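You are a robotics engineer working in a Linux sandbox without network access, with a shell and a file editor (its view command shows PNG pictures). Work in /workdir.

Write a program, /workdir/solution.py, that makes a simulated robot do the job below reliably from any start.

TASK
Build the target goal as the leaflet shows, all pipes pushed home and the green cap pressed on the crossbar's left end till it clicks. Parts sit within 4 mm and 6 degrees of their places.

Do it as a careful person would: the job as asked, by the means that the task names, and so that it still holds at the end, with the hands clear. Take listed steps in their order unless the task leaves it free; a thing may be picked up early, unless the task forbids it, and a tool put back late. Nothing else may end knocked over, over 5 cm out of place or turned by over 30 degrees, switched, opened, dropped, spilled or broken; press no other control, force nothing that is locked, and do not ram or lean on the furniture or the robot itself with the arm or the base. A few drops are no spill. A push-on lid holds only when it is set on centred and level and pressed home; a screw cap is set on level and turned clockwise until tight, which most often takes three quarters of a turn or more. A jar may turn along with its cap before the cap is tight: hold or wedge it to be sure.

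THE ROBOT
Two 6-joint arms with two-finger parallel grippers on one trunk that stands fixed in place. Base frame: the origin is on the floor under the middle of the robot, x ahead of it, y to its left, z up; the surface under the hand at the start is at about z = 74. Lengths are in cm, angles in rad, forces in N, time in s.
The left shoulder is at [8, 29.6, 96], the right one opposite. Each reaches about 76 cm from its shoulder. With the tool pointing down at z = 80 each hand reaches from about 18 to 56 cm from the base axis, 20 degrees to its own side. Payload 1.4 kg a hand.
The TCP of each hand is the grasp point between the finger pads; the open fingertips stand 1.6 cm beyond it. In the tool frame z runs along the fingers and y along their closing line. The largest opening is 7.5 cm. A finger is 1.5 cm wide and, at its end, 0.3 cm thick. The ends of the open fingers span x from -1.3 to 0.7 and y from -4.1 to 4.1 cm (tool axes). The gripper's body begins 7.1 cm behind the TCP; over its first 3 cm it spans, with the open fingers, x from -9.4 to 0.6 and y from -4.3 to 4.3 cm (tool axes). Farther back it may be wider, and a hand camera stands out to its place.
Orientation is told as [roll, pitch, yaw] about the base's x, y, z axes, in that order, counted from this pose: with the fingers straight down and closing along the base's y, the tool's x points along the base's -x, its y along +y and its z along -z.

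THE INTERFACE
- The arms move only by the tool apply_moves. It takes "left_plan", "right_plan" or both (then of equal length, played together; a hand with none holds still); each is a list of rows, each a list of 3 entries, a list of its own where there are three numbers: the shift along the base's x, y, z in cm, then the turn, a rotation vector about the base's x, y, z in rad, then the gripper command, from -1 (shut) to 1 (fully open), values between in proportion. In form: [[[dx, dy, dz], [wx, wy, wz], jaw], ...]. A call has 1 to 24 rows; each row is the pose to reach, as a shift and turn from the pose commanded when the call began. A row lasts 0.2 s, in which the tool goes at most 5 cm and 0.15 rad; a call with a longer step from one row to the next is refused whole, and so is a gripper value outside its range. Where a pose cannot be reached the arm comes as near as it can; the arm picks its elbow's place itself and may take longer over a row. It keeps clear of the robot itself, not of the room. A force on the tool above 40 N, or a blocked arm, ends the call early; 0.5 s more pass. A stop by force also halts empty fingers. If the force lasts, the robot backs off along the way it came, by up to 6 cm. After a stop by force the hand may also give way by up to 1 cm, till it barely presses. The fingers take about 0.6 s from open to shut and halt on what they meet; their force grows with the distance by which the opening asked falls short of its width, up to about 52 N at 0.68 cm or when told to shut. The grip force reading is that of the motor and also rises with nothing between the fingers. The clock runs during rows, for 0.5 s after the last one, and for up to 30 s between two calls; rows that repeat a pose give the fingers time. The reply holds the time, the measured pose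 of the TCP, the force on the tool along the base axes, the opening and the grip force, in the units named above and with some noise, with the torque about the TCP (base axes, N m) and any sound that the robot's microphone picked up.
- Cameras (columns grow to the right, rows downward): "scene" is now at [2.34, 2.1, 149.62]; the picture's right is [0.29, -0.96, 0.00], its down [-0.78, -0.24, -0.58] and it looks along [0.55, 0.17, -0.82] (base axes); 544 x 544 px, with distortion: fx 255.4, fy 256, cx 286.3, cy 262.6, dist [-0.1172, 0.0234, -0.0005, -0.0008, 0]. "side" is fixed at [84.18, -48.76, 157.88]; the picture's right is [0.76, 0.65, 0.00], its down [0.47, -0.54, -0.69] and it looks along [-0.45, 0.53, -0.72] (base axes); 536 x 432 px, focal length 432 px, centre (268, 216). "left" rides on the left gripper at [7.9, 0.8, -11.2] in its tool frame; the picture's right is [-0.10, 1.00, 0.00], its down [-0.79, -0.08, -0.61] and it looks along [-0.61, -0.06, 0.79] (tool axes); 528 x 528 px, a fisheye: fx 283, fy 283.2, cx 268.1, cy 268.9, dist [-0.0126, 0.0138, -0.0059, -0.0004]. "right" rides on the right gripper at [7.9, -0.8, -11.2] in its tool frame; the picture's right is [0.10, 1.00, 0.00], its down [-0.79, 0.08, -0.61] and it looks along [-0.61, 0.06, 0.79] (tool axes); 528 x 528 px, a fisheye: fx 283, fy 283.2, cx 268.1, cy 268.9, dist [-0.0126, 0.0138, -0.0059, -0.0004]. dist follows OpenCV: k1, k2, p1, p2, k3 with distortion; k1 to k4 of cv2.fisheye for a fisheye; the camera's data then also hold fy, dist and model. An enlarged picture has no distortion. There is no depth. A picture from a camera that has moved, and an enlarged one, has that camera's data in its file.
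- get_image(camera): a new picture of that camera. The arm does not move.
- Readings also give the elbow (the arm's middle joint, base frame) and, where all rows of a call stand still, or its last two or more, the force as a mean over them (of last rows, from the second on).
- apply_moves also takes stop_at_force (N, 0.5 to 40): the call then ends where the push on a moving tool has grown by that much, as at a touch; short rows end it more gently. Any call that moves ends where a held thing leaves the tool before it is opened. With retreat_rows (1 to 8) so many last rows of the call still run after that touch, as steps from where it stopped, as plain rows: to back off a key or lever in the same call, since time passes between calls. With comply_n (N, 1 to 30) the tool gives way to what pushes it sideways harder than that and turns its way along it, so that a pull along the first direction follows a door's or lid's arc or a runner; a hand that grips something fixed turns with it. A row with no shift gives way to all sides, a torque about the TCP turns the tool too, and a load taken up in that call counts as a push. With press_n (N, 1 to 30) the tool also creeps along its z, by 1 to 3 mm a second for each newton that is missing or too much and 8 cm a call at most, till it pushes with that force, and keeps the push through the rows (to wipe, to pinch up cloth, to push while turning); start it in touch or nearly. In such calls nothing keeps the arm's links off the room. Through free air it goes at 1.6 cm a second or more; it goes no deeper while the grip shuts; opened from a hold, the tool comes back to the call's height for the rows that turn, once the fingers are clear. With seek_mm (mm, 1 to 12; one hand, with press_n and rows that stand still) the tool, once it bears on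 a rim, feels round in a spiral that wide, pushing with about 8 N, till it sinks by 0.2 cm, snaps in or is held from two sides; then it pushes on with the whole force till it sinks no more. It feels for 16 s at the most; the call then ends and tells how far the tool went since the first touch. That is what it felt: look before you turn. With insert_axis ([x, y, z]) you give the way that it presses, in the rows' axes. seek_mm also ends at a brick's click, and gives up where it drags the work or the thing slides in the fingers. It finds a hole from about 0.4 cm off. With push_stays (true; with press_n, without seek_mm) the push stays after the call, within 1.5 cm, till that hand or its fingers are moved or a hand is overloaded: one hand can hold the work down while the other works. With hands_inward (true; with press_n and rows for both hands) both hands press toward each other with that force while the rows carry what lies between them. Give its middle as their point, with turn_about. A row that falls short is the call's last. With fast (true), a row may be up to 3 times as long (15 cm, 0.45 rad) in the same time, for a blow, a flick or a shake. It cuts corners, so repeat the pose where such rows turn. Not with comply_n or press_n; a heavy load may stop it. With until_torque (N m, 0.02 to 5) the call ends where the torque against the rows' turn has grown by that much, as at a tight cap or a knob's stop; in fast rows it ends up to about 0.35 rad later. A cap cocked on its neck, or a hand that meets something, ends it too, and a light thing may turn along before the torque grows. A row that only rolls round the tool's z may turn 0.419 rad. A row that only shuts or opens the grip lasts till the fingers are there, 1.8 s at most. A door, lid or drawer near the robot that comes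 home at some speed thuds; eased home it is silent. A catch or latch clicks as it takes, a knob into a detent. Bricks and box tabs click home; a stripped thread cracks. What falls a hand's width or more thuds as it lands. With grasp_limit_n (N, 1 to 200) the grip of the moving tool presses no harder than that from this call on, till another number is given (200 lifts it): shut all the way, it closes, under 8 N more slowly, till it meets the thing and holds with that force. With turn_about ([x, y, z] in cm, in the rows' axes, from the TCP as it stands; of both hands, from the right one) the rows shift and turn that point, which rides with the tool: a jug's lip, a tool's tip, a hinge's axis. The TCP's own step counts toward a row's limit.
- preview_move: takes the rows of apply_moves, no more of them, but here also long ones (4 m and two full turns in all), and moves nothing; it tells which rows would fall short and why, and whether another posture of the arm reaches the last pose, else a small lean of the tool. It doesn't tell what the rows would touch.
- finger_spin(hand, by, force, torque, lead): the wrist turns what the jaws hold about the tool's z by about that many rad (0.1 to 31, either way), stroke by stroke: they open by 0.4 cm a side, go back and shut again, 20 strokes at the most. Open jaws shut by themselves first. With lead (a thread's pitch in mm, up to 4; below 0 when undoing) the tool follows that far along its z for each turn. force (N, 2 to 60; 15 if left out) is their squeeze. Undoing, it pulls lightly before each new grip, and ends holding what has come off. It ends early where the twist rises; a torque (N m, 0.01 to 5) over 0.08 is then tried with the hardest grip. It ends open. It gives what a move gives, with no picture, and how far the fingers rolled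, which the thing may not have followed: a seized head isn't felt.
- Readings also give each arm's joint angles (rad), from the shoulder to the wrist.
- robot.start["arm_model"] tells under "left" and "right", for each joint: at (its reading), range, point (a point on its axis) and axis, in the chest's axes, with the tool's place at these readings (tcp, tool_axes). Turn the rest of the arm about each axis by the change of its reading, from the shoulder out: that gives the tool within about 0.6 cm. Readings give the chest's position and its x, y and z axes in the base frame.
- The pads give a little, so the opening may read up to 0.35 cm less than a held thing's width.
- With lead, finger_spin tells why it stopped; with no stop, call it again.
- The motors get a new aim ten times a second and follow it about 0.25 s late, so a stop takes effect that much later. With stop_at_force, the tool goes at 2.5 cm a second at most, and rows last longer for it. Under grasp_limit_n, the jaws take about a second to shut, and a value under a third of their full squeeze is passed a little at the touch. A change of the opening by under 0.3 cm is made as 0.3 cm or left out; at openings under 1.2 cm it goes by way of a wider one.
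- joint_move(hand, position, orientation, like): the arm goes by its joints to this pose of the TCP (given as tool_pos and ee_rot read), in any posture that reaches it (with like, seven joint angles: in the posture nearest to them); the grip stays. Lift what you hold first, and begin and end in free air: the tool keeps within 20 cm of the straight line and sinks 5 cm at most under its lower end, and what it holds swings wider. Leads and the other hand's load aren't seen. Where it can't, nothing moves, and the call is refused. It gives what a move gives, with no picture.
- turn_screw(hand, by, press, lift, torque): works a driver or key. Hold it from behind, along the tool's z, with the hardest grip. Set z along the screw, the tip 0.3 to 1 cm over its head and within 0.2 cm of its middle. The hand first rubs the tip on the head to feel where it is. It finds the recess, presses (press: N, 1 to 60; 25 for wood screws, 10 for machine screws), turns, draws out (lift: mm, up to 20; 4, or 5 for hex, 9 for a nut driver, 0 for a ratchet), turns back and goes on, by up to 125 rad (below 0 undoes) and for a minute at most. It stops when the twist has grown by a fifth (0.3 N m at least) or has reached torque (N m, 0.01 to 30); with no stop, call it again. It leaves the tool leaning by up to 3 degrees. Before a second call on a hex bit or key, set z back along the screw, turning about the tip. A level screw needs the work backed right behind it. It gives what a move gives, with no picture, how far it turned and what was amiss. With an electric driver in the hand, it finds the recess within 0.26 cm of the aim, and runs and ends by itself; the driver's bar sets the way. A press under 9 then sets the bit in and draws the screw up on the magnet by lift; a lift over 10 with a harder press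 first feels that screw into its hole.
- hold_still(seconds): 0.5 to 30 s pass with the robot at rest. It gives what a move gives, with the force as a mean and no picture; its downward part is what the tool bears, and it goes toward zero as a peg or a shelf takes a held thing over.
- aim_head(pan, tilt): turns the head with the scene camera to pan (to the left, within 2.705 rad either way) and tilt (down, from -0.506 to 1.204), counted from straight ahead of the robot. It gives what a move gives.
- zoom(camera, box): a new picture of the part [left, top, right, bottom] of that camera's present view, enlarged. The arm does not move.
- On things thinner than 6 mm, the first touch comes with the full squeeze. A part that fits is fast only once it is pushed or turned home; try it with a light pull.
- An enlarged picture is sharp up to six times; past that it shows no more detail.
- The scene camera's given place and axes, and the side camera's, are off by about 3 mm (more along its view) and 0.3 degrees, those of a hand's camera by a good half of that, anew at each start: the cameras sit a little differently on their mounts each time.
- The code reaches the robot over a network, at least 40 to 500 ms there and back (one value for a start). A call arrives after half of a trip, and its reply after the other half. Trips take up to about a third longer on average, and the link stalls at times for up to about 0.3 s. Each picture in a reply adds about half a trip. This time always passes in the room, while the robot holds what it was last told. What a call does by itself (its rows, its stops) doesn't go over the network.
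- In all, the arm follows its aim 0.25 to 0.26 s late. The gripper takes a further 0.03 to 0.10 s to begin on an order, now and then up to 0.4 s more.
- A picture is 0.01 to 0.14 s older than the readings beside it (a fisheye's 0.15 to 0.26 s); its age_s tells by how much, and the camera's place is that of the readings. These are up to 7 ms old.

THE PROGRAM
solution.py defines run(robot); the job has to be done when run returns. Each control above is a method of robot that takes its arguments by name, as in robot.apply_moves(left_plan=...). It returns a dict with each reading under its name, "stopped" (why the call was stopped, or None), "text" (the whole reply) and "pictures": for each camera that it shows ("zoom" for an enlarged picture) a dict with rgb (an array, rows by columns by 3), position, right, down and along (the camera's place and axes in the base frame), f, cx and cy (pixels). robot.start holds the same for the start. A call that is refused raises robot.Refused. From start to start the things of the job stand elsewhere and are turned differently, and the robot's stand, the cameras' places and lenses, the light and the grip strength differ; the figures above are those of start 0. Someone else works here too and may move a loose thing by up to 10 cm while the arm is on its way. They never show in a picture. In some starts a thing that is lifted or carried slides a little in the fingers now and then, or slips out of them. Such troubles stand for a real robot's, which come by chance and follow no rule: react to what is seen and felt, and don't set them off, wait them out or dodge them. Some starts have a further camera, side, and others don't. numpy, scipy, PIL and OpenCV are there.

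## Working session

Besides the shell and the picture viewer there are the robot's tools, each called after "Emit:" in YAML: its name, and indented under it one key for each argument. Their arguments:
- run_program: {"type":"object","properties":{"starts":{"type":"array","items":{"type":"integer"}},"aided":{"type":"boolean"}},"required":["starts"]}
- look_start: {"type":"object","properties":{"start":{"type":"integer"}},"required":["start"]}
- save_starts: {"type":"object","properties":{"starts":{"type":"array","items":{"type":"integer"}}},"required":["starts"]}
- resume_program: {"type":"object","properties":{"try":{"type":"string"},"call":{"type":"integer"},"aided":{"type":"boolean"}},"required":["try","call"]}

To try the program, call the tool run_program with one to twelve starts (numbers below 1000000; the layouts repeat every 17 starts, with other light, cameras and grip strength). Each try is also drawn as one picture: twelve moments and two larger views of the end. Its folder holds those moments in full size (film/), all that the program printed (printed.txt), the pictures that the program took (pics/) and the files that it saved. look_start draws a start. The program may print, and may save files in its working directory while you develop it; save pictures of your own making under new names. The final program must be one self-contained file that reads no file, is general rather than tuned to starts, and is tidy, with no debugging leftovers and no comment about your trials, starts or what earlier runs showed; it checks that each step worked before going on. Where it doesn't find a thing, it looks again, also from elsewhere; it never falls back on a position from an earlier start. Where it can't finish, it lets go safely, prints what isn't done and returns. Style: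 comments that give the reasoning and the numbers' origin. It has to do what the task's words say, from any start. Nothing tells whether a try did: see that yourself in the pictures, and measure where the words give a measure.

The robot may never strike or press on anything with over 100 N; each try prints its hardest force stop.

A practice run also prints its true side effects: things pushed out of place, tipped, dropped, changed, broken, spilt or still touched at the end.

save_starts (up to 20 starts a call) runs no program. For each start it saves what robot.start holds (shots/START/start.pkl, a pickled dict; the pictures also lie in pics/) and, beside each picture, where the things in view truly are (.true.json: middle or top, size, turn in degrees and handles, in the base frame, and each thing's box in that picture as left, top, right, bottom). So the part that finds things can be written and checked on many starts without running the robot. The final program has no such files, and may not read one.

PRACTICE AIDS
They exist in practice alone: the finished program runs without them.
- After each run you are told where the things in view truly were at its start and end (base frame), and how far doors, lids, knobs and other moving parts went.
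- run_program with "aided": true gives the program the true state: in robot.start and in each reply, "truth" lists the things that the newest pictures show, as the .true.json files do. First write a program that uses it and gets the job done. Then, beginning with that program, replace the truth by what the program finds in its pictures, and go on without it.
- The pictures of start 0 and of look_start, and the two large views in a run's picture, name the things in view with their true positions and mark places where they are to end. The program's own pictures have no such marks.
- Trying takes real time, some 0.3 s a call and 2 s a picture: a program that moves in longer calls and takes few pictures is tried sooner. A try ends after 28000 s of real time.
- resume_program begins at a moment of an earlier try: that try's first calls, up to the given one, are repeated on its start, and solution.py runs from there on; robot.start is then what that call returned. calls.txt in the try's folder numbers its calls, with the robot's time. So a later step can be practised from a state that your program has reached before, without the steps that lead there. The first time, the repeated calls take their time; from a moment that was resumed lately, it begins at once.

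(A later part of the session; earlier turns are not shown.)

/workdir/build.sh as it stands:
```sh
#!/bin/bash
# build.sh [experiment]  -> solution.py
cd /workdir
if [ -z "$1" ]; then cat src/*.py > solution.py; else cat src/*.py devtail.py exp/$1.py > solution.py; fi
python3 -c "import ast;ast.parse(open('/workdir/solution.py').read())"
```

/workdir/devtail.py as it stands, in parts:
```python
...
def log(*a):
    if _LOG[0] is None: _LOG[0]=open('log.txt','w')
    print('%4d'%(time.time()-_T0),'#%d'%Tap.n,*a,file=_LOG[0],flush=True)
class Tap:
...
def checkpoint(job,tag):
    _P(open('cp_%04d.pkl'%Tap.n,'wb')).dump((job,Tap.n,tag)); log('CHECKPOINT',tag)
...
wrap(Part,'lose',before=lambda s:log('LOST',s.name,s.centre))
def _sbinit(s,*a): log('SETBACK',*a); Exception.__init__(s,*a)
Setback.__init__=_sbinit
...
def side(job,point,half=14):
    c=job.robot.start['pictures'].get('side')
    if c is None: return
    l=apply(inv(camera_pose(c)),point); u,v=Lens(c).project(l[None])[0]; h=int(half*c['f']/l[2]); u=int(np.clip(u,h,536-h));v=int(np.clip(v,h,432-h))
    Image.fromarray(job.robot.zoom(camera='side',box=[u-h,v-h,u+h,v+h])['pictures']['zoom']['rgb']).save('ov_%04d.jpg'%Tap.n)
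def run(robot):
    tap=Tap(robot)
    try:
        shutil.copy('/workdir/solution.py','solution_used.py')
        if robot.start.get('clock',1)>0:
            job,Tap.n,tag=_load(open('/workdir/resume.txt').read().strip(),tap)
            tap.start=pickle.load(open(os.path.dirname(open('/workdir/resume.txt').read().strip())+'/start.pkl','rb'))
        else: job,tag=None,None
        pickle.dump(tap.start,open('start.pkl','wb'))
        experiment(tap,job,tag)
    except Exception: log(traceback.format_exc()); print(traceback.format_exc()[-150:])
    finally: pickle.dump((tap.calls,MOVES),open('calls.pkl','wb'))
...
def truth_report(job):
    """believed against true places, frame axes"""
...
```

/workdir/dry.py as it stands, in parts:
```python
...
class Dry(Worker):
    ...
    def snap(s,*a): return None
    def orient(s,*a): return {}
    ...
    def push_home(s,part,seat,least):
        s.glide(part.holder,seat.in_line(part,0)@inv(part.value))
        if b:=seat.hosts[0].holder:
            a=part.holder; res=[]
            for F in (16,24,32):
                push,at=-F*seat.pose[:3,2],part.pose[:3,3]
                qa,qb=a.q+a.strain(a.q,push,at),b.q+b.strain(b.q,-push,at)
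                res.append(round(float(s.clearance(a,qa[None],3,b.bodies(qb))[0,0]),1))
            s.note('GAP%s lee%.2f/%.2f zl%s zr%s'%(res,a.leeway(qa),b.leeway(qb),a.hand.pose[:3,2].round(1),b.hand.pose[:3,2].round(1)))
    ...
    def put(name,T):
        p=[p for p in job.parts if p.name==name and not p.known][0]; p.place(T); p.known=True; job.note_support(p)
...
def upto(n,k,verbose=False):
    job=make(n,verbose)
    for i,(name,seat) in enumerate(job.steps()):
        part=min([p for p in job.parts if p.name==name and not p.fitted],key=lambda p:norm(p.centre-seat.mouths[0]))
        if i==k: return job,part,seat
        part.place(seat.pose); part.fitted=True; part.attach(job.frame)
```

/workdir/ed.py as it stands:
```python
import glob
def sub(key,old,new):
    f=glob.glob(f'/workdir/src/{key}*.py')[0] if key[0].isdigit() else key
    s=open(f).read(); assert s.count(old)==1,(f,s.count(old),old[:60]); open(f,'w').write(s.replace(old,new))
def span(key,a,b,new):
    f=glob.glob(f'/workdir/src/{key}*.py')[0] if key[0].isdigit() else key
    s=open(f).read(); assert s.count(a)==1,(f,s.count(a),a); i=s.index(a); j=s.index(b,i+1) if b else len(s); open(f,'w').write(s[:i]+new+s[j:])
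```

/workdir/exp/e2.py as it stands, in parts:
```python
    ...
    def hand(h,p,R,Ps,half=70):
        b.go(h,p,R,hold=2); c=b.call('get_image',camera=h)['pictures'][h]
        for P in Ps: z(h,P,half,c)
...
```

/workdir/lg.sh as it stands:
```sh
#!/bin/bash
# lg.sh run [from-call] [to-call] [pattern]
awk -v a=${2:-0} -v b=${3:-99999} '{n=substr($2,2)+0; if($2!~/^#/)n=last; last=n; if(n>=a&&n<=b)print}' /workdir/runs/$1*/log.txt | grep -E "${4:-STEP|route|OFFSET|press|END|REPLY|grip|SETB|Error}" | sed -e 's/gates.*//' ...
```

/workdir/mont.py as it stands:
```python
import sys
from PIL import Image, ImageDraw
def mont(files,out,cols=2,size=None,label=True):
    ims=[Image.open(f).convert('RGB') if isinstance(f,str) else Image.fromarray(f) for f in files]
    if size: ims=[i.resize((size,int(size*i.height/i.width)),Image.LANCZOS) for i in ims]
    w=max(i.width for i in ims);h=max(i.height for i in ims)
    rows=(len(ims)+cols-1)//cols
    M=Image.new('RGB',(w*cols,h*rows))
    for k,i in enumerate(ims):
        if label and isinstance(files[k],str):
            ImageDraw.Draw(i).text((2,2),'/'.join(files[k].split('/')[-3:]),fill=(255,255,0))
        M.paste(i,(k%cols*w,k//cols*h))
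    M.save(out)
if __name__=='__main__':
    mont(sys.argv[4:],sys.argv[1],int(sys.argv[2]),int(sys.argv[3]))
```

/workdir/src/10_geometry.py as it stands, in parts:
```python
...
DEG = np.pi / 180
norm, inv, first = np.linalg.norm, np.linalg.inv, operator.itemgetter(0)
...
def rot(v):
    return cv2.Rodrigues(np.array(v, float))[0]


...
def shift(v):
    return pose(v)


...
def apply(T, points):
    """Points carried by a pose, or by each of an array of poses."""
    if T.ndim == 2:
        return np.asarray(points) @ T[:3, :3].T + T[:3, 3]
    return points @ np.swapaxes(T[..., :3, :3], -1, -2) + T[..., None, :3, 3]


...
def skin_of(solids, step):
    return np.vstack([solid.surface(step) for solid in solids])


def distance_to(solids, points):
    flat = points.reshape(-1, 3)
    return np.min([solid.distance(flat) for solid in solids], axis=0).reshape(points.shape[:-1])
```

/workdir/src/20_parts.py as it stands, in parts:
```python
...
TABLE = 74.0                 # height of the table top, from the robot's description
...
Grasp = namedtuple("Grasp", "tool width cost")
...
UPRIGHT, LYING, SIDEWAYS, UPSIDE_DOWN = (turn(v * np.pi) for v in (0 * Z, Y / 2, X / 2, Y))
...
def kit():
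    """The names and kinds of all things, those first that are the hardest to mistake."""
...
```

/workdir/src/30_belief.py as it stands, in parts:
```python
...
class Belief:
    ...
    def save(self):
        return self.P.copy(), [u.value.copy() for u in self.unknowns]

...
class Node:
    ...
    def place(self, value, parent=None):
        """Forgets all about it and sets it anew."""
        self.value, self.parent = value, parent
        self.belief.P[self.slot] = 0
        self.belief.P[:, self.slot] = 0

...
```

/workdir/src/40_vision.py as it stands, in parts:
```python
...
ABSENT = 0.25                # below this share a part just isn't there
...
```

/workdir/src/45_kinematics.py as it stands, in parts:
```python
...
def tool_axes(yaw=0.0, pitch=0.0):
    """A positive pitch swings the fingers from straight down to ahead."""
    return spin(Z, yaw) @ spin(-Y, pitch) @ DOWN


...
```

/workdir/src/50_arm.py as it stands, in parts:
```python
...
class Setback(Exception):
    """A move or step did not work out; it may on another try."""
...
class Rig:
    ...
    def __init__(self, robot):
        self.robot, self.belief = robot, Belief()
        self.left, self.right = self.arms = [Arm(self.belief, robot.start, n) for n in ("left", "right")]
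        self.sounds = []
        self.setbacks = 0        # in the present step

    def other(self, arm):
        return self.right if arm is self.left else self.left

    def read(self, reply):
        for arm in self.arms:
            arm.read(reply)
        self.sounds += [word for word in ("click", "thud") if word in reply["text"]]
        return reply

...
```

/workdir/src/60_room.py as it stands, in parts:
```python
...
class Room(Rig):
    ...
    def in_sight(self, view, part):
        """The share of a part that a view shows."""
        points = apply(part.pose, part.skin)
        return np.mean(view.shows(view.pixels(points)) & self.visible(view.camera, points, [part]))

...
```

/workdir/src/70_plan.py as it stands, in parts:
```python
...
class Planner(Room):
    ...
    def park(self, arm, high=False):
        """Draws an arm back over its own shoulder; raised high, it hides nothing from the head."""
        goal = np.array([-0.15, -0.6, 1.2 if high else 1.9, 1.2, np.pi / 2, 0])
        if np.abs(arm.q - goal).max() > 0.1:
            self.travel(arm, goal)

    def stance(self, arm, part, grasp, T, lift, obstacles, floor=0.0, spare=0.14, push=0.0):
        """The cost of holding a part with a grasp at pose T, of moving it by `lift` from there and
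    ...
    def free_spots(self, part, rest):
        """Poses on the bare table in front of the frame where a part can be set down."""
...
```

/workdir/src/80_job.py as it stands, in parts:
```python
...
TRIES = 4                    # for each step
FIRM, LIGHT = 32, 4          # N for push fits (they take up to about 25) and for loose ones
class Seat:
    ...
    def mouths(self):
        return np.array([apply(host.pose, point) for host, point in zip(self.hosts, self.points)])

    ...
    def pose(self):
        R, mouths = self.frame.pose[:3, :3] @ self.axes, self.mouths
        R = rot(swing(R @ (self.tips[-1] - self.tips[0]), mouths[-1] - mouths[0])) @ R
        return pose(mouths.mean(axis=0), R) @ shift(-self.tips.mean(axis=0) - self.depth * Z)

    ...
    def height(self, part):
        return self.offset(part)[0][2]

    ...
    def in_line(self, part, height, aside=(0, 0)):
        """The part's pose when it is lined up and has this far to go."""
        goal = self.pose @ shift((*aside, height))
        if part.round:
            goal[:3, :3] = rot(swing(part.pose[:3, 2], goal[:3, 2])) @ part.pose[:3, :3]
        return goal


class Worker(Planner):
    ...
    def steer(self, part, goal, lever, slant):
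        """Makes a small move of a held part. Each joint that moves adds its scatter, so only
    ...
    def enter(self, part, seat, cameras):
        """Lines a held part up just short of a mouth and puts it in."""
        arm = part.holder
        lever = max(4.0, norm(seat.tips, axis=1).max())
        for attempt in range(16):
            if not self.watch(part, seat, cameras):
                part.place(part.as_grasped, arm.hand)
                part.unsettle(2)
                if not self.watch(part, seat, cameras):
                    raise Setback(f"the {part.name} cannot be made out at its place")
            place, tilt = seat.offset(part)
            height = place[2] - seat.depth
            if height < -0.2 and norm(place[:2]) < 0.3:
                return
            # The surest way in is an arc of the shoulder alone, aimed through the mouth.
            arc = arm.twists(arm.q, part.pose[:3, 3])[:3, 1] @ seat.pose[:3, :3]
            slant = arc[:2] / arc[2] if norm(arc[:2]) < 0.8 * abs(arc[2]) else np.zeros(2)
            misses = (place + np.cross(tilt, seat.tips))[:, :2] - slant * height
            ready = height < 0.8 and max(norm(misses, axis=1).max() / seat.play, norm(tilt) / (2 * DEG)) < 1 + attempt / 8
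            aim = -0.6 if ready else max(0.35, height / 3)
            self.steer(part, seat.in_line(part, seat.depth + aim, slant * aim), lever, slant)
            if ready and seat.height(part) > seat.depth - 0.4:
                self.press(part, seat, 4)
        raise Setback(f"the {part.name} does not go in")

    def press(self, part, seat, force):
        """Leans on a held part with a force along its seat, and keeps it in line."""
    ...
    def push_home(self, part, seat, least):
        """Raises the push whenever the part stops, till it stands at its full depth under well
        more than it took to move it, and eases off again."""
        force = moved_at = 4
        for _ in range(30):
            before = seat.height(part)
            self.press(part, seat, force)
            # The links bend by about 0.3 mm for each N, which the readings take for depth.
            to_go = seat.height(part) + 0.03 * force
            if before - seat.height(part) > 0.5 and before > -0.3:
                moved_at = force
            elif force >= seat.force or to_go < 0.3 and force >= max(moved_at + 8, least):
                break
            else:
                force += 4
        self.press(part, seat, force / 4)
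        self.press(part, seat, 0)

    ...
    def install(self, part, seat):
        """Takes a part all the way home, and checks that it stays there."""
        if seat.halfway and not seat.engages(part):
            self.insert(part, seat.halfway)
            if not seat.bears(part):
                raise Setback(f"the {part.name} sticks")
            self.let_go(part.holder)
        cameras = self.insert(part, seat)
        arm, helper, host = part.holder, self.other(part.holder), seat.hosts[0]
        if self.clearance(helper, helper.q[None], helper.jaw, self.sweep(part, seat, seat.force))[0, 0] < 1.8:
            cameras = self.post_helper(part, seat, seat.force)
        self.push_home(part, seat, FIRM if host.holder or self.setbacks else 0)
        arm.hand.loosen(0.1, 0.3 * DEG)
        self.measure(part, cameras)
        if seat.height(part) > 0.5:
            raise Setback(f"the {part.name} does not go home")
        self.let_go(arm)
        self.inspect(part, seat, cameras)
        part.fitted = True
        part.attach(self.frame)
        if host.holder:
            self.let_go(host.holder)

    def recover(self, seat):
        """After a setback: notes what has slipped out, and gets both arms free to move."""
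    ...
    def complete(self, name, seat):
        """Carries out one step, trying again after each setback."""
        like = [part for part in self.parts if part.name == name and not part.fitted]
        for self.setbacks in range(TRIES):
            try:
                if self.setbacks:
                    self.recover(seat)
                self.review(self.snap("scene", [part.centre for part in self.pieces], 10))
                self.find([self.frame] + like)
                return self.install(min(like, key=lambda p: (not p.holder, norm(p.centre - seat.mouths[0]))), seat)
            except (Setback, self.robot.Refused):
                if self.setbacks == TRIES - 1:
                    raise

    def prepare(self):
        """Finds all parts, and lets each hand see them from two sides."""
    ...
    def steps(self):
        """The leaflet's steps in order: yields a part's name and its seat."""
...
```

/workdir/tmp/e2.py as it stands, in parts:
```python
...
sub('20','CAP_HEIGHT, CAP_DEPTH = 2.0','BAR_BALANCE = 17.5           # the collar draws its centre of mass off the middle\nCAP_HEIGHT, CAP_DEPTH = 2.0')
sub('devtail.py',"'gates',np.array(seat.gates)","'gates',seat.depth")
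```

```bash
cd /workdir && W=130 ./lg.sh 018_start15 0 999 'STEP|route|OFFSET|press|END|REPLY|grip|SETB|LOST|TRUE'; ls runs/018_start15/ov_* | tail -12 | tr '\n' ' '
```

```text
#231 STEP 12 crossbar
#233 route crossbar [34.09 28.01 76.61] pick left at[-0.1 0. 14.2] z[-0.9 0. -0.5] x[-0.5 0. 0.9] w2.1 1.3s
#241 grip left (0, 200) 2.05 52.3
#243 route crossbar [33.79 28.08 80.84] pass at[-0. 0. 23.2] z[-1. 0. -0.] x[-0. 0. 1.] w2.1 0.5s
#250 grip right (0, 200) 2.02 52.3
#251 grip left (3.8499999999999996,) 3.84 0.1
#255 route crossbar [ 41.65 -3.37 104.02] fit 0.2s
#263 OFFSET [-0.1 0.21 22.14] [ 0.42 -0.74 0. ] 
#266 OFFSET [-0.09 0.03 20.6 ] [-0.08 -0.4 0. ] 
#269 OFFSET [-0.03 -0.02 20.13] [-0.21 -0.58 0. ] 
#272 OFFSET [-0.02 -0.05 19.32] [-0.23 -0.36 0. ] 
#280 grip right (3.8200000000000003,) 3.84 0.1
#289 grip right (0, 200) 2.74 52.1
#296 OFFSET [ 0.05 -0.29 11.49] [-0.75 -0.32 0. ] 
#301 OFFSET [ 0.06 -0.11 8.23] [-0.22 -0.19 0. ] 
#306 OFFSET [-0.04 -0.01 7.01] [ 0.1 0.02 -0. ] 
#311 OFFSET [ 0.05 -0.08 5.84] [-0.14 -0.08 0. ] 
#314 press 4 F [ 0.5 -1.1 -0.4] [-0.06 -0.07 -0. ] [-0.09 0.12 0. ] 2.74
#315 press 1.0 F [ 0. -0. -0.2] [-0.05 -0.1 0. ] [-0.13 0.11 0. ] 2.74
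#316 press 0 F [ 0.1 -0.7 0.1] [-0.05 -0.1 0. ] [-0.13 0.11 0. ] 2.74
#319 grip right (4.54,) 4.53 0.1
#322 END [ 0.06 -0.09 -0.03] [-0.1 -0.13 0. ]
#323 TRUE frame [44. -4.6 76.9] -102.0 0 believed [43.2 -4.53 73.76]
#323 TRUE crossbar [-6.04 0.04 21.3 ] yaw 270.0 tilt 90.0 [19.3 23.3] believed [-5.89 0.08 21.26] [ 89.21 13.02 -12.84]
#323 TRUE long pipe [ -6.07 -12.33 11.4 ] yaw 278.0 tilt 1.0 [ 2.9 19.9] believed [ -5.91 -12.37 11.31] [-0.47 0.16 -3.32]
#323 TRUE long pipe [-5.94 12.54 11.4 ] yaw -64.0 tilt 0.0 [ 2.9 19.9] believed [-5.98 12.48 11.37] [-0.13 0.12 0.2 ]
#323 TRUE tee [ -6.09 -12.23 20.2 ] yaw 0.0 tilt 1.0 [17.5 22.9] believed [ -5.86 -12.27 19.99] [-0.44 0.55 0.09]
#323 TRUE tee [-5.94 12.54 20.2 ] yaw 0.0 tilt 0.0 [17.5 22.9] believed [-5.97 12.48 20.02] [0.08 0.15 0.1 ]
#323 STEP 13 green cap
#324 route green cap [ 56.42 -32.38 74.76] pick right at[-0.2 0. 2. ] z[ 0. 0. -1.] x[-1. 0. 0.] w2.8 1.0s
#333 grip right (0, 200) 2.74 52.0
#335 route green cap [ 56.57 -32.45 78.95] put 0.6s
#341 grip right (4.54,) 4.53 0.0
#342 route green cap [29.16 -4.59 75.01] pick left at[-0.5 0. 1.8] z[ 0.5 0. -0.9] x[-0.9 0. -0.5] w2.8 0.9s
#352 grip left (0, 200) 2.76 51.9
#354 route green cap [28.9 -4.57 79.21] fit 0.5s
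#364 grip right (0, 200) 2.74 51.9
#369 OFFSET [0.15 0.3 4.37] [-0.13 0.39 0. ] 
#372 OFFSET [-0.2 -0.13 2.61] [-0.06 0.64 0. ] 
#375 OFFSET [0.05 0.17 2.17] [ 0.24 0.24 -0. ] 
#378 OFFSET [-0.04 0.04 2.12] [-0.05 0.23 0. ] 
#380 press 4 F [-0.2 1. 0.1] [-0.06 -0.04 0.86] [-0.38 0.56 0. ] 2.76
#382 OFFSET [-0.03 -0.01 0.9 ] [-0.3 0.4 0. ] 
#383 press 4 F [2.1 0.9 0.3] [-0.05 -0.02 0.42] [-0.36 0.8 0. ] 2.76
#384 press 8 F [2.5 5.3 0.6] [ 0.02 0.05 -0.05] [-0.75 0.86 0. ] 2.76
#385 press 12 F [3.6 9.8 0.3] [ 0.11 0.09 -0.24] [-0.82 0.63 0. ] 2.76
#386 REPLY ['heard: snap'] None
#386 press 16 F [ 4.4 12.6 0.2] [ 0.11 0.15 -0.54] [-0.86 0.55 0. ] 2.76
#387 press 20 F [ 5.1 17.9 -0.1] [ 0.08 0.2 -0.59] [-0.84 0.43 0. ] 2.76
#388 press 24 F [ 5.9 20.8 0.1] [ 0.1 0.22 -0.71] [-0.93 0.43 0. ] 2.76
#389 press 28 F [ 5.9 24.3 -0.5] [ 0.23 0.16 -0.92] [-0.93 0.49 0. ] 2.76
#390 press 32 F [ 7.8 28.5 -0.4] [ 0.14 0.23 -0.99] [-0.81 0.39 0. ] 2.76
#391 press 8.0 F [ 3.8 10.9 -0.1] [ 0.19 0.01 -0.55] [-0.54 0.03 0. ] 2.76
#392 press 0 F [1. 3. 0.1] [ 0.05 0.01 -0.21] [-0.31 -0.11 0. ] 2.76
#395 grip left (4.56,) 4.55 0.0
#398 END [-0.01 -0.06 -0.03] [-0.31 -0.3 0. ]
#399 grip right (4.54,) 4.53 0.1
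#401 TRUE frame [44. -4.6 76.9] -102.0 0 believed [43.31 -4.63 73.76]
#401 TRUE crossbar [-6.04 0.04 21.3 ] yaw 270.0 tilt 90.0 [19.3 23.3] believed [-5.94 0.23 21.27] [ 88.95 13.12 -12.93]
#401 TRUE long pipe [ -6.07 -12.33 11.4 ] yaw 278.0 tilt 1.0 [ 2.9 19.9] believed [ -5.9 -12.4 11.31] [-0.58 0.16 -3.33]
#401 TRUE long pipe [-5.94 12.54 11.4 ] yaw -64.0 tilt 0.0 [ 2.9 19.9] believed [-5.96 12.55 11.37] [-0.12 -0.08 0.21]
#401 TRUE tee [ -6.09 -12.23 20.2 ] yaw 0.0 tilt 1.0 [17.5 22.9] believed [ -5.88 -12.28 20. ] [-0.42 0.53 0.11]
#401 TRUE tee [-6.03 12.52 20.2 ] yaw 0.0 tilt 0.0 [17.5 22.9] believed [-5.96 12.55 19.97] [0.06 0.1 0.15]
#406 TRUE frame [44. -4.6 76.9] -102.0 0 believed [43.33 -4.63 73.75]
#406 TRUE crossbar [-6.04 0.04 21.3 ] yaw 270.0 tilt 90.0 [19.3 23.3] believed [-5.95 0.16 21.27] [ 88.99 13.09 -12.97]
#406 TRUE long pipe [ -6.07 -12.33 11.4 ] yaw 278.0 tilt 1.0 [ 2.9 19.9] believed [ -5.9 -12.4 11.31] [-0.6 0.16 -3.34]
#406 TRUE long pipe [-5.94 12.54 11.4 ] yaw -64.0 tilt 0.0 [ 2.9 19.9] believed [-5.96 12.55 11.37] [-0.11 -0.09 0.21]
#406 TRUE tee [ -6.09 -12.23 20.2 ] yaw 0.0 tilt 1.0 [17.5 22.9] believed [ -5.89 -12.28 20. ] [-0.44 0.49 0.13]
#406 TRUE tee [-6.03 12.52 20.2 ] yaw 0.0 tilt 0.0 [17.5 22.9] believed [-5.97 12.55 19.97] [0.07 0.09 0.15]
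runs/018_start15/ov_0374.jpg runs/018_start15/ov_0375.jpg runs/018_start15/ov_0377.jpg runs/018_start15/ov_0378.jpg runs/018_start15/ov_0381.jpg runs/018_start15/ov_0382.jpg runs/018_start15/ov_0393.jpg runs/018_start15/ov_0394.jpg runs/018_start15/ov_0397.jpg runs/018_start15/ov_0398.jpg runs/018_start15/ov_0401.jpg runs/018_start15/ov_0406.jpg 
```

```bash
cd /workdir && python3 mont.py tmp/m.jpg 3 480 runs/018_start15/ov_0401.jpg runs/018_start15/ov_0397.jpg runs/018_start15/ov_0398.jpg; cat runs/018_start15/printed.txt | head; ls runs/018_start15 | grep -v ov_
```

```text
calls.pkl
calls.txt
cp_0323.pkl
cp_0401.pkl
film
film.png
log.txt
pics
printed.txt
solution.py
solution_used.py
start.pkl
```

View /workdir/tmp/m.jpg

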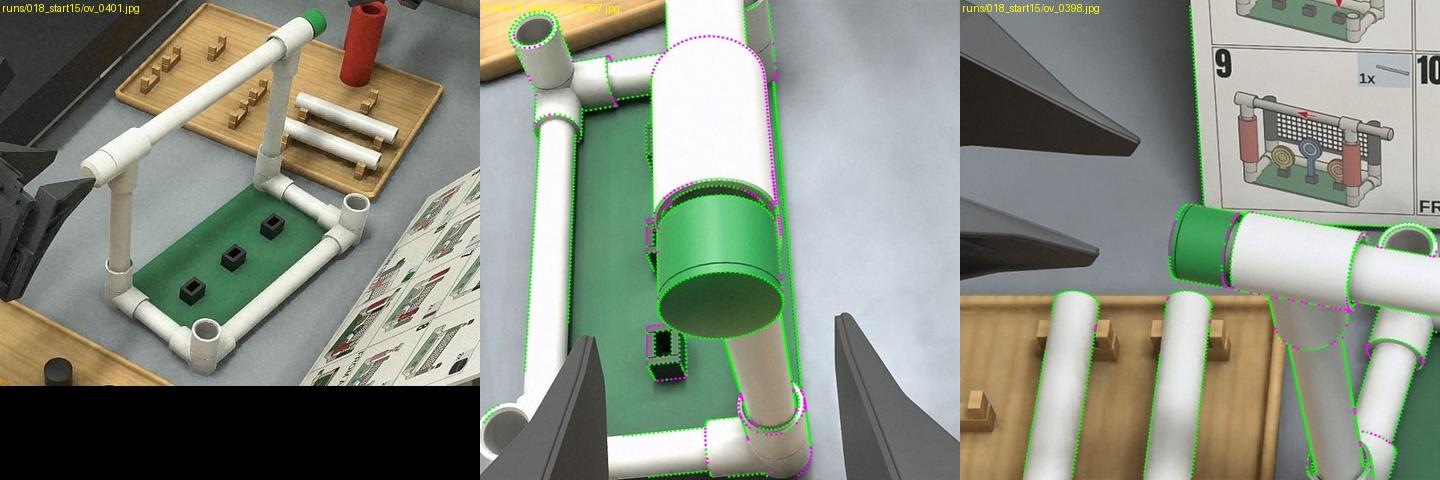

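```bash
cd /workdir && for r in 012_start10 013_start10 015_start10 015_start15 016_start7; do echo $r; n=$(grep "TRUE frame" runs/$r/log.txt | tail -1 | awk '{print substr($2,2)}'); W=75 ./lg.sh $r $n $n TRUE | sed -e 's/#[0-9]* TRUE//' -e 's/believed.*//' -e 's/bel.*//'; done; W=120 ./lg.sh 016_start15 100 129 'OFFSET|press|END|TRUE long'
```

```text
012_start10
 frame [46. -6. 76.9] -96.0 0 
 net [6.03 0.03 9.9 ] yaw 180.0 tilt 0.0 [ 5.9 13.9] 
 yellow target [-0.51 6.78 4.3 ] yaw 0.0 tilt 0.0 [0.4 8.1] 
 blue target [-0.5 -0.05 6.2 ] yaw 1.0 tilt 0.0 [ 0.4 12.1] 
 short pipe [ 6.13 -12.43 9.4 ] yaw -78.0 tilt 0.0 [ 2.9 15.9] 
 short pipe [ 5.92 12.59 9.4 ] yaw 94.0 tilt 180.0 [ 2.9 15.9] 
 black cap [ 5.92 12.59 15.2 ] yaw -68.0 tilt 0.0 [14.1 16.3] 
 black cap [ 6.13 -12.43 15.2 ] yaw 17.0 tilt 0.0 [14.1 16.3] 
013_start10
 frame [46. -6. 76.9] -96.0 0 
 net [6.03 0.03 9.9 ] yaw 180.0 tilt 0.0 [ 5.9 13.9] 
 yellow target [-0.51 6.78 4.2 ] yaw 0.0 tilt 0.0 [0.4 8.1] 
 blue target [-0.51 0.05 6.2 ] yaw 0.0 tilt 0.0 [ 0.4 12.1] 
 orange target [-0.49 -6.79 4.2 ] yaw 180.0 tilt 0.0 [0.4 8.1] 
 pad [ -5.93 -12.49 11.4 ] yaw 114.0 tilt 0.0 [ 5.9 16.9] 
 pad [-6.14 12.53 11.4 ] yaw 226.0 tilt 0.0 [ 5.9 16.9] 
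 long pipe [ -5.93 -12.49 11.4 ] yaw 168.0 tilt 180.0 [ 2.9 19.9] 
 long pipe [-6.14 12.53 11.4 ] yaw 230.0 tilt 180.0 [ 2.9 19.9] be
 short pipe [ 6.13 -12.43 9.4 ] yaw -78.0 tilt 0.0 [ 2.9 15.9] 
 short pipe [ 5.92 12.59 9.4 ] yaw 94.0 tilt 180.0 [ 2.9 15.9] 
 tee [ -6.03 -12.5 20.2 ] yaw 1.0 tilt 0.0 [17.5 22.9] 
 tee [-6.14 12.53 20.2 ] yaw 1.0 tilt 0.0 [17.5 22.9] 
 black cap [ 5.92 12.59 15.2 ] yaw -68.0 tilt 0.0 [14.1 16.3] 
 black cap [ 6.13 -12.43 15.2 ] yaw 17.0 tilt 0.0 [14.1 16.3] 
015_start10
 frame [44.8 -5.1 76.9] -101.0 0 
 net [5.9 0.03 9.9 ] yaw 180.0 tilt 0.0 [ 5.9 13.9] 
 yellow target [-0.51 6.83 4.2 ] yaw 0.0 tilt 0.0 [0.4 8.1] 
 blue target [-0.82 0.04 6.3 ] yaw 0.0 tilt 4.0 [ 0.4 12.1] 
 orange target [-0.51 -6.82 4.2 ] yaw 180.0 tilt 0.0 [0.4 8.1] be
 pad [ -6.03 -12.48 11.4 ] yaw 0.0 tilt 0.0 [ 5.9 16.9] 
 pad [-6.09 12.47 11.4 ] yaw 250.0 tilt 0.0 [ 5.9 16.9] 
 short pipe [ 5.93 12.46 9.4 ] yaw 229.0 tilt 180.0 [ 2.9 15.9] b
 short pipe [ 5.89 -12.51 9.4 ] yaw -71.0 tilt 0.0 [ 2.9 15.9] be
 long pipe [ -6.13 -12.5 11.4 ] yaw 135.0 tilt 180.0 [ 2.9 19.9] 
 long pipe [-6.01 12.58 11.4 ] yaw 230.0 tilt 180.0 [ 2.9 19.9] b
 tee [ -6.13 -12.5 20.2 ] yaw 0.0 tilt 0.0 [17.5 22.9] 
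 tee [-6.03 12.68 20.2 ] yaw 0.0 tilt 1.0 [17.5 22.9] 
 black cap [ 5.8 -12.52 15.2 ] yaw -18.0 tilt 0.0 [14.1 16.3] 
 black cap [ 5.83 12.44 15.2 ] yaw -28.0 tilt 0.0 [14.1 16.3] 
015_start15
 frame [44. -4.6 76.9] -102.0 0 
 net [ 5.94 -0.07 9.9 ] yaw 180.0 tilt 0.0 [ 5.9 13.9] 
 yellow target [-0.51 6.74 4.3 ] yaw 180.0 tilt 0.0 [0.4 8.1] 
 short pipe [ 5.94 -12.54 9.4 ] yaw 172.0 tilt 180.0 [ 2.9 15.9] b
 short pipe [ 6.05 12.43 9.4 ] yaw 244.0 tilt 180.0 [ 2.9 15.9] be
 black cap [ 6.03 -12.52 15.2 ] yaw 57.0 tilt 0.0 [14.1 16.3] 
 black cap [ 6.17 12.35 15.2 ] yaw 129.0 tilt 0.0 [14.1 16.3] 
016_start7
 frame [58.7 -6.1 76.9] -90.0 0 
 long pipe [-5.9 12.6 11.4] yaw 228.0 tilt 180.0 [ 2.9 19.9] 
#101 OFFSET [0.21 0.04 3.72] [ 0.42 0.19 -0. ] 
#104 OFFSET [0.05 0.06 3.21] [ 0.54 0.58 -0. ] 
#107 OFFSET [0.02 0.02 3.25] [ 0.42 0.51 -0. ] 
#109 press 4 F [ 0.5 -1.1 2.2] [-0.13 0. 2.57] [ 0.62 0.12 -0. ] 2.0
#111 OFFSET [-0.03 -0.04 2.71] [ 0.49 -0.04 0. ] 
#112 press 4 F [ 0.2 -0.8 2.7] [-0.03 -0.04 2.71] [ 0.49 -0.04 0. ] 2.0
#113 press 8 F [ 0.4 -1.2 5.4] [-0.18 0.02 2.48] [ 0.6 0.41 -0. ] 2.0
#114 press 12 F [ 1. -2.3 9.1] [-0.31 0.15 2.12] [ 0.9 0.77 -0. ] 2.0
#115 press 16 F [ 0.8 -1.4 14. ] [-0.42 0.21 1.62] [ 1.08 1.09 -0. ] 2.0
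#116 press 20 F [ 1.2 -4.1 15. ] [-0.72 0.42 0.41] [ 1.54 1.75 -0. ] 2.0
#117 press 20 F [ 1.6 -3.7 14.9] [-0.71 0.41 -0.81] [ 1.64 1.87 -0. ] 2.0
#118 press 20 F [-2.1 4.5 23.2] [-0.8 0.22 -0.95] [ 1.11 1.91 -0. ] 2.0
#119 press 24 F [-2. 2.5 24.5] [-1.12 0.38 -1.59] [ 1.48 2.63 -0. ] 2.0
#120 press 28 F [-3.3 4.6 30.6] [-1.24 0.33 -1.76] [ 1.38 2.71 -0. ] 2.0
#121 press 7.0 F [-2.7 5. 12.5] [-0.23 -0.19 -0.36] [-0.66 0.41 0. ] 2.0
#122 press 0 F [-1.2 3.3 3.8] [-0.01 -0.25 0.07] [-0.97 -0.13 0. ] 2.0
#128 END [ 0.04 -0.08 -0.13] [-0.53 0.01 0. ]
#129 TRUE long pipe [ -6.05 -12.43 11.4 ] yaw 278.0 tilt 0.0 [ 2.9 19.9] believed [ -5.96 -12.5 11.22] [-0.53 -0.01 -3.4
#129 TRUE long pipe [-5.94 12.54 11.4 ] yaw -64.0 tilt 0.0 [ 2.9 19.9] believed [-6. 12.47 11.39] [-0.1 0.08 -0.38]
```

```bash
cd /workdir && cat > tmp/e5.py <<'EOF'
from ed import *
sub('50','''        self.sounds = []
        self.setbacks = 0        # in the present step
''','''        self.setbacks, self.clicked = 0, False       # in the present step
''')
sub('50','''        self.sounds += [word for word in ("click", "thud") if word in reply["text"]]
''','''        self.clicked |= any(sound in reply["text"] for sound in ("click", "snap"))
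''')
sub('80','''        for attempt in range(16):
            if not self.watch''','''        pokes = 0
        for attempt in range(16):
            if not self.watch''')
span('80','''            misses = (place + np.cross''','''        raise Setback(f"the {part.name} does not go in")''','''            # If it keeps landing on the rim the pictures mislead, so it feels round in a spiral.
            aside = 0.08 * np.sqrt(max(pokes - 1, 0)) * rot(2.4 * pokes * Z)[:2, 0]
            misses = (place + np.cross(tilt, seat.tips))[:, :2] - slant * height - aside
            ready = height < 0.8 and max(norm(misses, axis=1).max() / seat.play, norm(tilt) / (2 * DEG)) < 1 + attempt / 8
            aim = -0.6 if ready else max(0.35, height / 3)
            self.steer(part, seat.in_line(part, seat.depth + aim, slant * aim + aside), lever, slant)
            pokes += ready
            if ready and seat.height(part) > seat.depth - 0.4:
                self.press(part, seat, LIGHT)
''')
sub('80','''            if before - seat.height(part) > 0.5 and before > -0.3:
''','''            if self.clicked:
                break
            if before - seat.height(part) > 0.5 and before > -0.3:
''')
sub('80','''        if seat.height(part) > 0.5:
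''','''        if seat.height(part) > 0.5 or host.holder and not self.clicked:
''')
sub('80','''        for self.setbacks in range(TRIES):
''','''        self.clicked = False
        for self.setbacks in range(TRIES):
''')
open('src/80_job.py','a').write('''
    def set_down(self, part):
        """Lays a held part on a free spot of the table, if need be just as it hangs in the hand."""
        arm, obstacles = part.holder, self.obstacles(skip=[part])
        held = Grasp(inv(part.value), arm.width, 0)
        hanging = [pose(R=tool_axes(0, pitch)) @ part.value for pitch in (0, 0.5)]
        self.park(self.other(arm))
        for rest in part.kind.rests + hanging:
            for spot in self.free_spots(part, rest):
                _, twin = self.stance(arm, part, held, spot, 3 * Z, obstacles, TABLE, 0.07)
                if twin is not None:
                    return self.put(part, spot @ twin)
        raise Setback(f"no place to set the {part.name} down")

    def stand_back(self, seat):
        """Empties both hands and draws them back."""
        if seat:
            self.recover(seat)
        for arm in self.arms:
            if arm.part:
                self.set_down(arm.part)
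        for arm in self.arms:
            self.park(arm)

    def missing(self):
        """The names of the parts that were never fitted, or that the head no longer sees on the goal."""
        view = self.snap("scene", [self.frame.centre + 8 * Z], 22)
        results = self.orient(view, self.known)
        gone = [part for part, result in results.items() if result.share < ABSENT and self.in_sight(view, part) > 0.6]
        return [part.name for part in self.pieces if not part.fitted or part in gone]


def run(robot):
    worker, seat = Worker(robot), None
    try:
        worker.prepare()
        for name, seat in worker.steps():
            worker.complete(name, seat)
    except (Setback, robot.Refused) as trouble:
        print("Cannot go on:", trouble)
    try:
        worker.stand_back(seat)
    except (Setback, robot.Refused) as trouble:
        print("The hands are not clear:", trouble)
    missing = worker.missing()
    print("Not fitted: " + ", ".join(missing) if missing else "The goal is built, and the green cap has clicked.")
''')
sub('devtail.py','def run(robot):','''def finish(job,seat):
    try: job.stand_back(seat)
    except Exception: log(traceback.format_exc())
    m=job.missing(); truth_report(job); log('DONE',m); print('missing',m,'setbacks',SB)
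SB=[]
def run(robot):''')
sub('devtail.py',"log('SETBACK',*a);","log('SETBACK',*a); SB.append(Tap.n);")
EOF
python3 - < tmp/e5.py
cat > exp/f1.py <<'EOF'
def experiment(robot,job,tag):
    if job is None:
        job=Worker(robot); job.prepare(); tag=0
        Image.fromarray(np.uint8(np.clip(job.snap('scene',[apply(job.leaflet.pose,(3,-9,5))],13).rgb,0,255))).save('leaflet.jpg')
        checkpoint(job,0)
    for p,(n,k) in zip(job.parts,kit()): p.kind=k
    try:
        for i,(name,seat) in enumerate(job.steps()):
            if i<tag: continue
            log('STEP',i,name)
            job.complete(name,seat)
            side(job,job.frame.centre+8*Z,20); truth_report(job)
            checkpoint(job,i+1)
    except (Setback,robot.Refused) as e: log(traceback.format_exc()); print('GAVE UP',e)
    finish(job,seat)
EOF
cat > tmp/a6.py <<'EOF'
from dry import *
rng=np.random.default_rng(int(sys.argv[1]))
for k in eval(sys.argv[2]):
  res={}
  for t in range(9):
    n=int(rng.integers(17)); job,part,seat=upto(n,k); job.verbose=False
    ri=t%len(part.kind.rests); rest=part.kind.rests[ri]
    if part.is_pipe or 'target' in part.name or part.name in('net','pad'): rest=LYING; ri=1
    while True:
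        a=rng.uniform(0,1); p=a*part.centre+(1-a)*seat.mouths[0]+rng.normal(size=3)*6
        T=pose((p[0],p[1],74.3-apply(rest,part.skin)[:,2].min()),rot(Z*rng.uniform(0,7)))@shift((*-apply(rest,part.middle)[:2],0))@rest
        if all(distance_to(s,apply(inv(U)@T,part.skin)).min()>.3 and distance_to(part.solids,apply(inv(T)@U,skin_of(s,2))).min()>.3 for U,s in job.obstacles(skip=[part])): break
    part.place(T); job.out=[]
    try: job.install(part,seat); r=''.join(x[4] if x.startswith('pick') else '>' if x.startswith('pass') else '_' if x.startswith('put') else '' for x in job.out)
    except Setback as e: r='!%d:%s%s'%(n,str(e)[:8],apply(inv(job.frame.pose),T[:3,3])[:2].round().astype(int))
    res.setdefault(ri,[]).append(r)
  print(k,part.name,{a:' '.join(b) for a,b in res.items()},flush=True)
EOF
time (python3 - 0 '(1,2,4,6,7)' < tmp/a6.py > tmp/d1.txt 2>&1 & python3 - 1 '(9,11,13,14,15)' < tmp/a6.py > tmp/d2.txt 2>&1; wait); cat tmp/d1.txt tmp/d2.txt
```

```text
1 short pipe {1: '!14:no way t[16  1] !10:no clear[15  7] !12:no way t[ 10 -16] !15:no way t[-12  15] R R !7:no way t[14 15] L !9:no way t[16 -7]'}
2 net {1: '!9:no way t[-11 -44] !16:no way t[ -8 -56] !9:no way t[  5 -47] !3:no way t[ 16 -42] !13:no way t[ 22 -36] !12:no way t[  4 -50] !11:no way t[  2 -48] !10:no way t[  1 -45] !0:no way t[-10 -50]'}
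4 black cap {0: 'R R R', 1: 'R>_R !12:no way t[  8 -27] R>>', 2: 'R> R> R>'}
6 orange target {1: '!2:no way t[ -4 -21] R> !9:no way t[ -9 -18] !7:no way t[ -2 -23] !2:no way t[-11 -19] !7:no way t[ -2 -15] R> !8:no way t[ 10 -24] R>'}
7 blue target {1: 'R> !7:no way t[ 19 -40] R> !8:no way t[ 18 -23] !7:no way t[ -6 -19] R> !0:no way t[-10 -18] R> R>'}
9 long pipe {1: 'L R R L R R R L !7:no clear[-11   6]'}
11 pad {1: 'L L_R R R R L L_R L L'}
13 tee {0: 'R R R_R', 1: 'R !14:no way t[-18 -19] R>', 2: 'R> !5:no way t[-17  -6] R>'}
14 crossbar {1: 'L> R L> L> L> R L> L> L>'}
15 green cap {0: '!5:the gree[11  5] !4:the gree[ 13 -16] !6:the gree[ 14 -19]', 1: '!15:no clear[-11   3] !4:the gree[  0 -17] !3:no way t[ 29 -13]', 2: '!10:no way t[ 23 -20] !11:the gree[  6 -19] !13:the gree[ 13 -18]'}
real	2m29.415s
user	3m41.612s
sys	0m0.792s
```

```bash
cd /workdir && sed -i 's/        if b:=seat.hosts\[0\].holder:/        s.clicked=True\n&/' dry.py && ./build.sh f1
```

```text
(no output)
```

Emit:
run_program:
  starts: [41,46,37,39]
  aided: true

```text
start 41: the program ran to its end; ended at 354 s after 174 calls; force stops 0; side effects: none; picture: runs/019_start41/film.png
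truly, at the start (base frame, cm): goal frame middle [58.7, -6.1, 76.9], turned -90.0 degrees; long pipe middle [46.3, 22.6, 76.9], turned -90.0 degrees; short pipe middle [64.8, 22.6, 76.9], turned -90.0 degrees; post pad middle [39.6, 34.8, 80.1], turned 162.0 degrees; tee fitting middle [41.8, -28.0, 77.3], turned -90.0 degrees; slip cap middle [58.7, -32.5, 75.7], turned 1.0 degrees; long pipe middle [46.3, 17.1, 76.9], turned -90.0 degrees; short pipe middle [64.8, 17.1, 76.9], turned -90.0 degrees; post pad middle [44.8, 42.0, 79.5], turned -136.0 degrees; tee fitting middle [49.3, -28.0, 77.3], turned -90.0 degrees; slip cap middle [64.9, -29.4, 75.7], turned -173.0 degrees; net panel middle [54.8, -43.5, 78.6], turned 0.0 degrees; yellow target middle [54.8, -36.5, 78.4], turned -90.0 degrees; blue target middle [64.8, -36.5, 80.4], turned -90.0 degrees; orange target middle [44.8, -36.5, 78.4], turned -90.0 degrees; crossbar middle [54.8, 28.1, 76.9], turned -90.0 degrees
truly, at the end (base frame, cm): goal frame middle [58.7, -6.1, 76.9], turned -90.0 degrees; long pipe middle [46.3, 22.4, 76.9], turned -90.0 degrees; short pipe middle [64.8, 22.4, 76.9], turned -90.0 degrees; post pad middle [39.6, 34.8, 80.1], turned 162.0 degrees; tee fitting middle [41.8, -28.0, 77.3], turned -90.0 degrees; slip cap middle [58.7, -32.5, 75.7], turned 1.0 degrees; long pipe middle [46.3, 16.9, 76.9], turned -90.0 degrees; short pipe middle [64.7, 6.3, 83.4], turned -91.0 degrees; post pad middle [44.8, 42.0, 79.5], turned -136.0 degrees; tee fitting middle [49.3, -28.0, 77.3], turned -90.0 degrees; slip cap middle [64.9, -29.4, 75.7], turned -173.0 degrees; net panel middle [54.8, -43.5, 78.6], turned 0.0 degrees; yellow target middle [54.8, -36.5, 78.4], turned -90.0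 degrees; blue target middle [64.8, -36.5, 80.4], turned -90.0 degrees; orange target middle [44.8, -36.5, 78.4], turned -90.0 degrees; crossbar middle [54.8, 27.9, 76.9], turned -90.0 degrees
GAVE UP stopped in row 5 (left hand): the arm was blocked; the commanded pose is now the measured one
missing ['net', 'yellow target', 'blue target', 'orange target', 'pad', 'pad', 'short pipe', 'short pipe', 'crossbar', 'long pipe', 'long pipe', 'tee', 'tee', 'green cap', 'black cap', 'black cap'] setbacks [76, 108, 135, 165]

start 46: the program ran to its end; ended at 174 s after 77 calls; force stops 0; side effects: none; picture: runs/019_start46/film.png
truly, at the start (base frame, cm): goal frame middle [53.6, 9.9, 76.9], turned -104.0 degrees; long pipe middle [36.5, 38.0, 76.9], turned -89.0 degrees; short pipe middle [55.0, 38.2, 76.9], turned -89.0 degrees; post pad middle [42.7, 57.4, 79.5], turned -167.0 degrees; tee fitting middle [31.8, -13.0, 77.3], turned -90.0 degrees; slip cap middle [45.7, -13.9, 75.7], turned 87.0 degrees; long pipe middle [36.6, 32.5, 76.9], turned -89.0 degrees; short pipe middle [55.1, 32.7, 76.9], turned -89.0 degrees; post pad middle [50.2, 57.1, 79.5], turned 171.0 degrees; tee fitting middle [39.3, -13.0, 77.3], turned -90.0 degrees; slip cap middle [52.3, -13.0, 75.7], turned -90.0 degrees; net panel middle [44.8, -28.5, 78.6], turned 0.0 degrees; yellow target middle [44.8, -21.5, 78.4], turned -90.0 degrees; blue target middle [54.8, -21.5, 80.4], turned -90.0 degrees; orange target middle [34.8, -21.5, 78.4], turned -90.0 degrees; crossbar middle [45.0, 43.5, 76.9], turned -89.0 degrees
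truly, at the end (base frame, cm): goal frame middle [53.6, 9.9, 76.9], turned -104.0 degrees; long pipe middle [36.5, 38.0, 76.9], turned -89.0 degrees; short pipe middle [55.0, 38.2, 76.9], turned -89.0 degrees; post pad middle [42.7, 57.4, 79.5], turned -167.0 degrees; tee fitting middle [31.8, -13.0, 77.3], turned -90.0 degrees; slip cap middle [45.7, -13.9, 75.7], turned 87.0 degrees; long pipe middle [36.6, 32.5, 76.9], turned -89.0 degrees; short pipe middle [62.6, 20.6, 83.4], turned 16.0 degrees; post pad middle [50.2, 57.1, 79.5], turned 171.0 degrees; tee fitting middle [39.3, -13.0, 77.3], turned -90.0 degrees; slip cap middle [52.3, -13.0, 75.7], turned -90.0 degrees; net panel middle [44.8, -28.5, 78.6], turned 0.0 degrees; yellow target middle [44.8, -21.5, 78.4], turned -90.0 degrees; blue target middle [54.8, -21.5, 80.4], turned -90.0 degrees; orange target middle [34.8, -21.5, 78.4], turned -90.0 degrees; crossbar middle [44.9, 43.6, 76.9], turned -89.0 degrees
GAVE UP no clear path for the left arm
missing ['net', 'yellow target', 'blue target', 'orange target', 'pad', 'pad', 'short pipe', 'short pipe', 'crossbar', 'long pipe', 'long pipe', 'tee', 'tee', 'green cap', 'black cap', 'black cap'] setbacks [65, 70, 73, 76, 76]

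start 37: the program ran to its end; ended at 1578 s after 883 calls; force stops 0; side effects: none; picture: runs/019_start37/film.png
truly, at the start (base frame, cm): goal frame middle [46.4, -9.9, 76.9], turned -107.0 degrees; long pipe middle [36.3, 17.6, 76.9], turned -90.0 degrees; short pipe middle [54.8, 17.6, 76.9], turned -90.0 degrees; post pad middle [39.0, 34.7, 79.5], turned 74.0 degrees; tee fitting middle [31.8, -33.0, 77.3], turned -90.0 degrees; slip cap middle [46.9, -35.1, 75.7], turned -124.0 degrees; long pipe middle [36.3, 12.1, 76.9], turned -90.0 degrees; short pipe middle [54.8, 12.1, 76.9], turned -90.0 degrees; post pad middle [29.2, 35.0, 79.5], turned -122.0 degrees; tee fitting middle [39.3, -33.0, 77.3], turned -90.0 degrees; slip cap middle [52.3, -33.0, 75.7], turned -90.0 degrees; net panel middle [50.9, -56.1, 78.0], turned 0.0 degrees; yellow target middle [44.8, -41.5, 78.4], turned -90.0 degrees; blue target middle [54.8, -41.5, 80.4], turned -90.0 degrees; orange target middle [34.8, -41.5, 78.4], turned -90.0 degrees; crossbar middle [44.8, 23.1, 76.9], turned -90.0 degrees
truly, at the end (base frame, cm): goal frame middle [46.4, -9.9, 76.9], turned -107.0 degrees; long pipe middle [36.8, -20.0, 85.4], turned 57.0 degrees; short pipe middle [48.4, -23.7, 83.4], turned -173.0 degrees; post pad middle [44.3, 3.9, 85.4], turned -21.0 degrees; tee fitting middle [36.6, -19.9, 94.2], turned -108.0 degrees; slip cap middle [48.4, -23.7, 89.2], turned -54.0 degrees; long pipe middle [44.3, 3.9, 85.4], turned -22.0 degrees; short pipe middle [55.8, 0.2, 83.4], turned 92.0 degrees; post pad middle [36.8, -20.0, 85.4], turned -128.0 degrees; tee fitting middle [44.2, 4.0, 94.2], turned -107.0 degrees; slip cap middle [55.8, 0.2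, 89.2], turned -60.0 degrees; net panel middle [52.1, -11.8, 83.9], turned 73.0 degrees; yellow target middle [47.9, -3.3, 78.2], turned -108.0 degrees; blue target middle [45.8, -9.8, 80.2], turned -108.0 degrees; orange target middle [43.8, -16.2, 78.2], turned -107.0 degrees; crossbar middle [40.3, -8.1, 95.3], turned -18.0 degrees
missing [] setbacks [574]

start 39: the program ran to its end; ended at 1836 s after 941 calls; force stops 0; side effects: none; picture: runs/019_start39/film.png
truly, at the start (base frame, cm): goal frame middle [37.6, -4.9, 76.9], turned -82.0 degrees; long pipe middle [27.9, 23.0, 76.9], turned -88.0 degrees; short pipe middle [46.4, 23.7, 76.9], turned -88.0 degrees; post pad middle [24.0, 35.1, 80.1], turned -142.0 degrees; tee fitting middle [21.8, -28.0, 77.3], turned -90.0 degrees; slip cap middle [36.3, -28.0, 75.7], turned -90.0 degrees; long pipe middle [28.1, 17.5, 76.9], turned -88.0 degrees; short pipe middle [46.6, 18.2, 76.9], turned -88.0 degrees; post pad middle [43.1, 34.5, 80.1], turned -88.0 degrees; tee fitting middle [29.3, -28.0, 77.3], turned -90.0 degrees; slip cap middle [38.8, -32.3, 75.7], turned 7.0 degrees; net panel middle [36.2, -51.2, 78.0], turned -178.0 degrees; yellow target middle [34.8, -36.5, 78.4], turned -90.0 degrees; blue target middle [44.8, -36.5, 80.4], turned -90.0 degrees; orange target middle [24.8, -36.5, 78.4], turned -90.0 degrees; crossbar middle [36.2, 28.8, 76.9], turned -88.0 degrees
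truly, at the end (base frame, cm): goal frame middle [37.6, -4.9, 76.9], turned -82.0 degrees; long pipe middle [33.4, -18.0, 85.4], turned 27.0 degrees; short pipe middle [45.3, -16.4, 83.4], turned 67.0 degrees; post pad middle [30.0, 6.7, 85.4], turned 80.0 degrees; tee fitting middle [33.5, -17.9, 94.2], turned -82.0 degrees; slip cap middle [41.9, 8.4, 89.2], turned -134.0 degrees; long pipe middle [29.9, 6.7, 85.4], turned 169.0 degrees; short pipe middle [41.9, 8.4, 83.4], turned -4.0 degrees; post pad middle [33.4, -18.0, 85.4], turned 160.0 degrees; tee fitting middle [29.8, 6.7, 94.2], turned -82.0 degrees; slip cap middle [45.2, -16.4, 89.2], turned -14.0 degrees; net panel middle [43.6, -3.9, 83.9], turned -82.0 degrees; yellow target middle [36.1, 1.8, 78.2], turned -82.0 degrees; blue target middle [37.1, -5.0, 80.2], turned -82.0 degrees; orange target middle [38.0, -11.7, 78.2], turned 98.0 degrees; crossbar middle [31.6, -5.6, 95.3], turned 9.0 degrees
missing [] setbacks [888]
```

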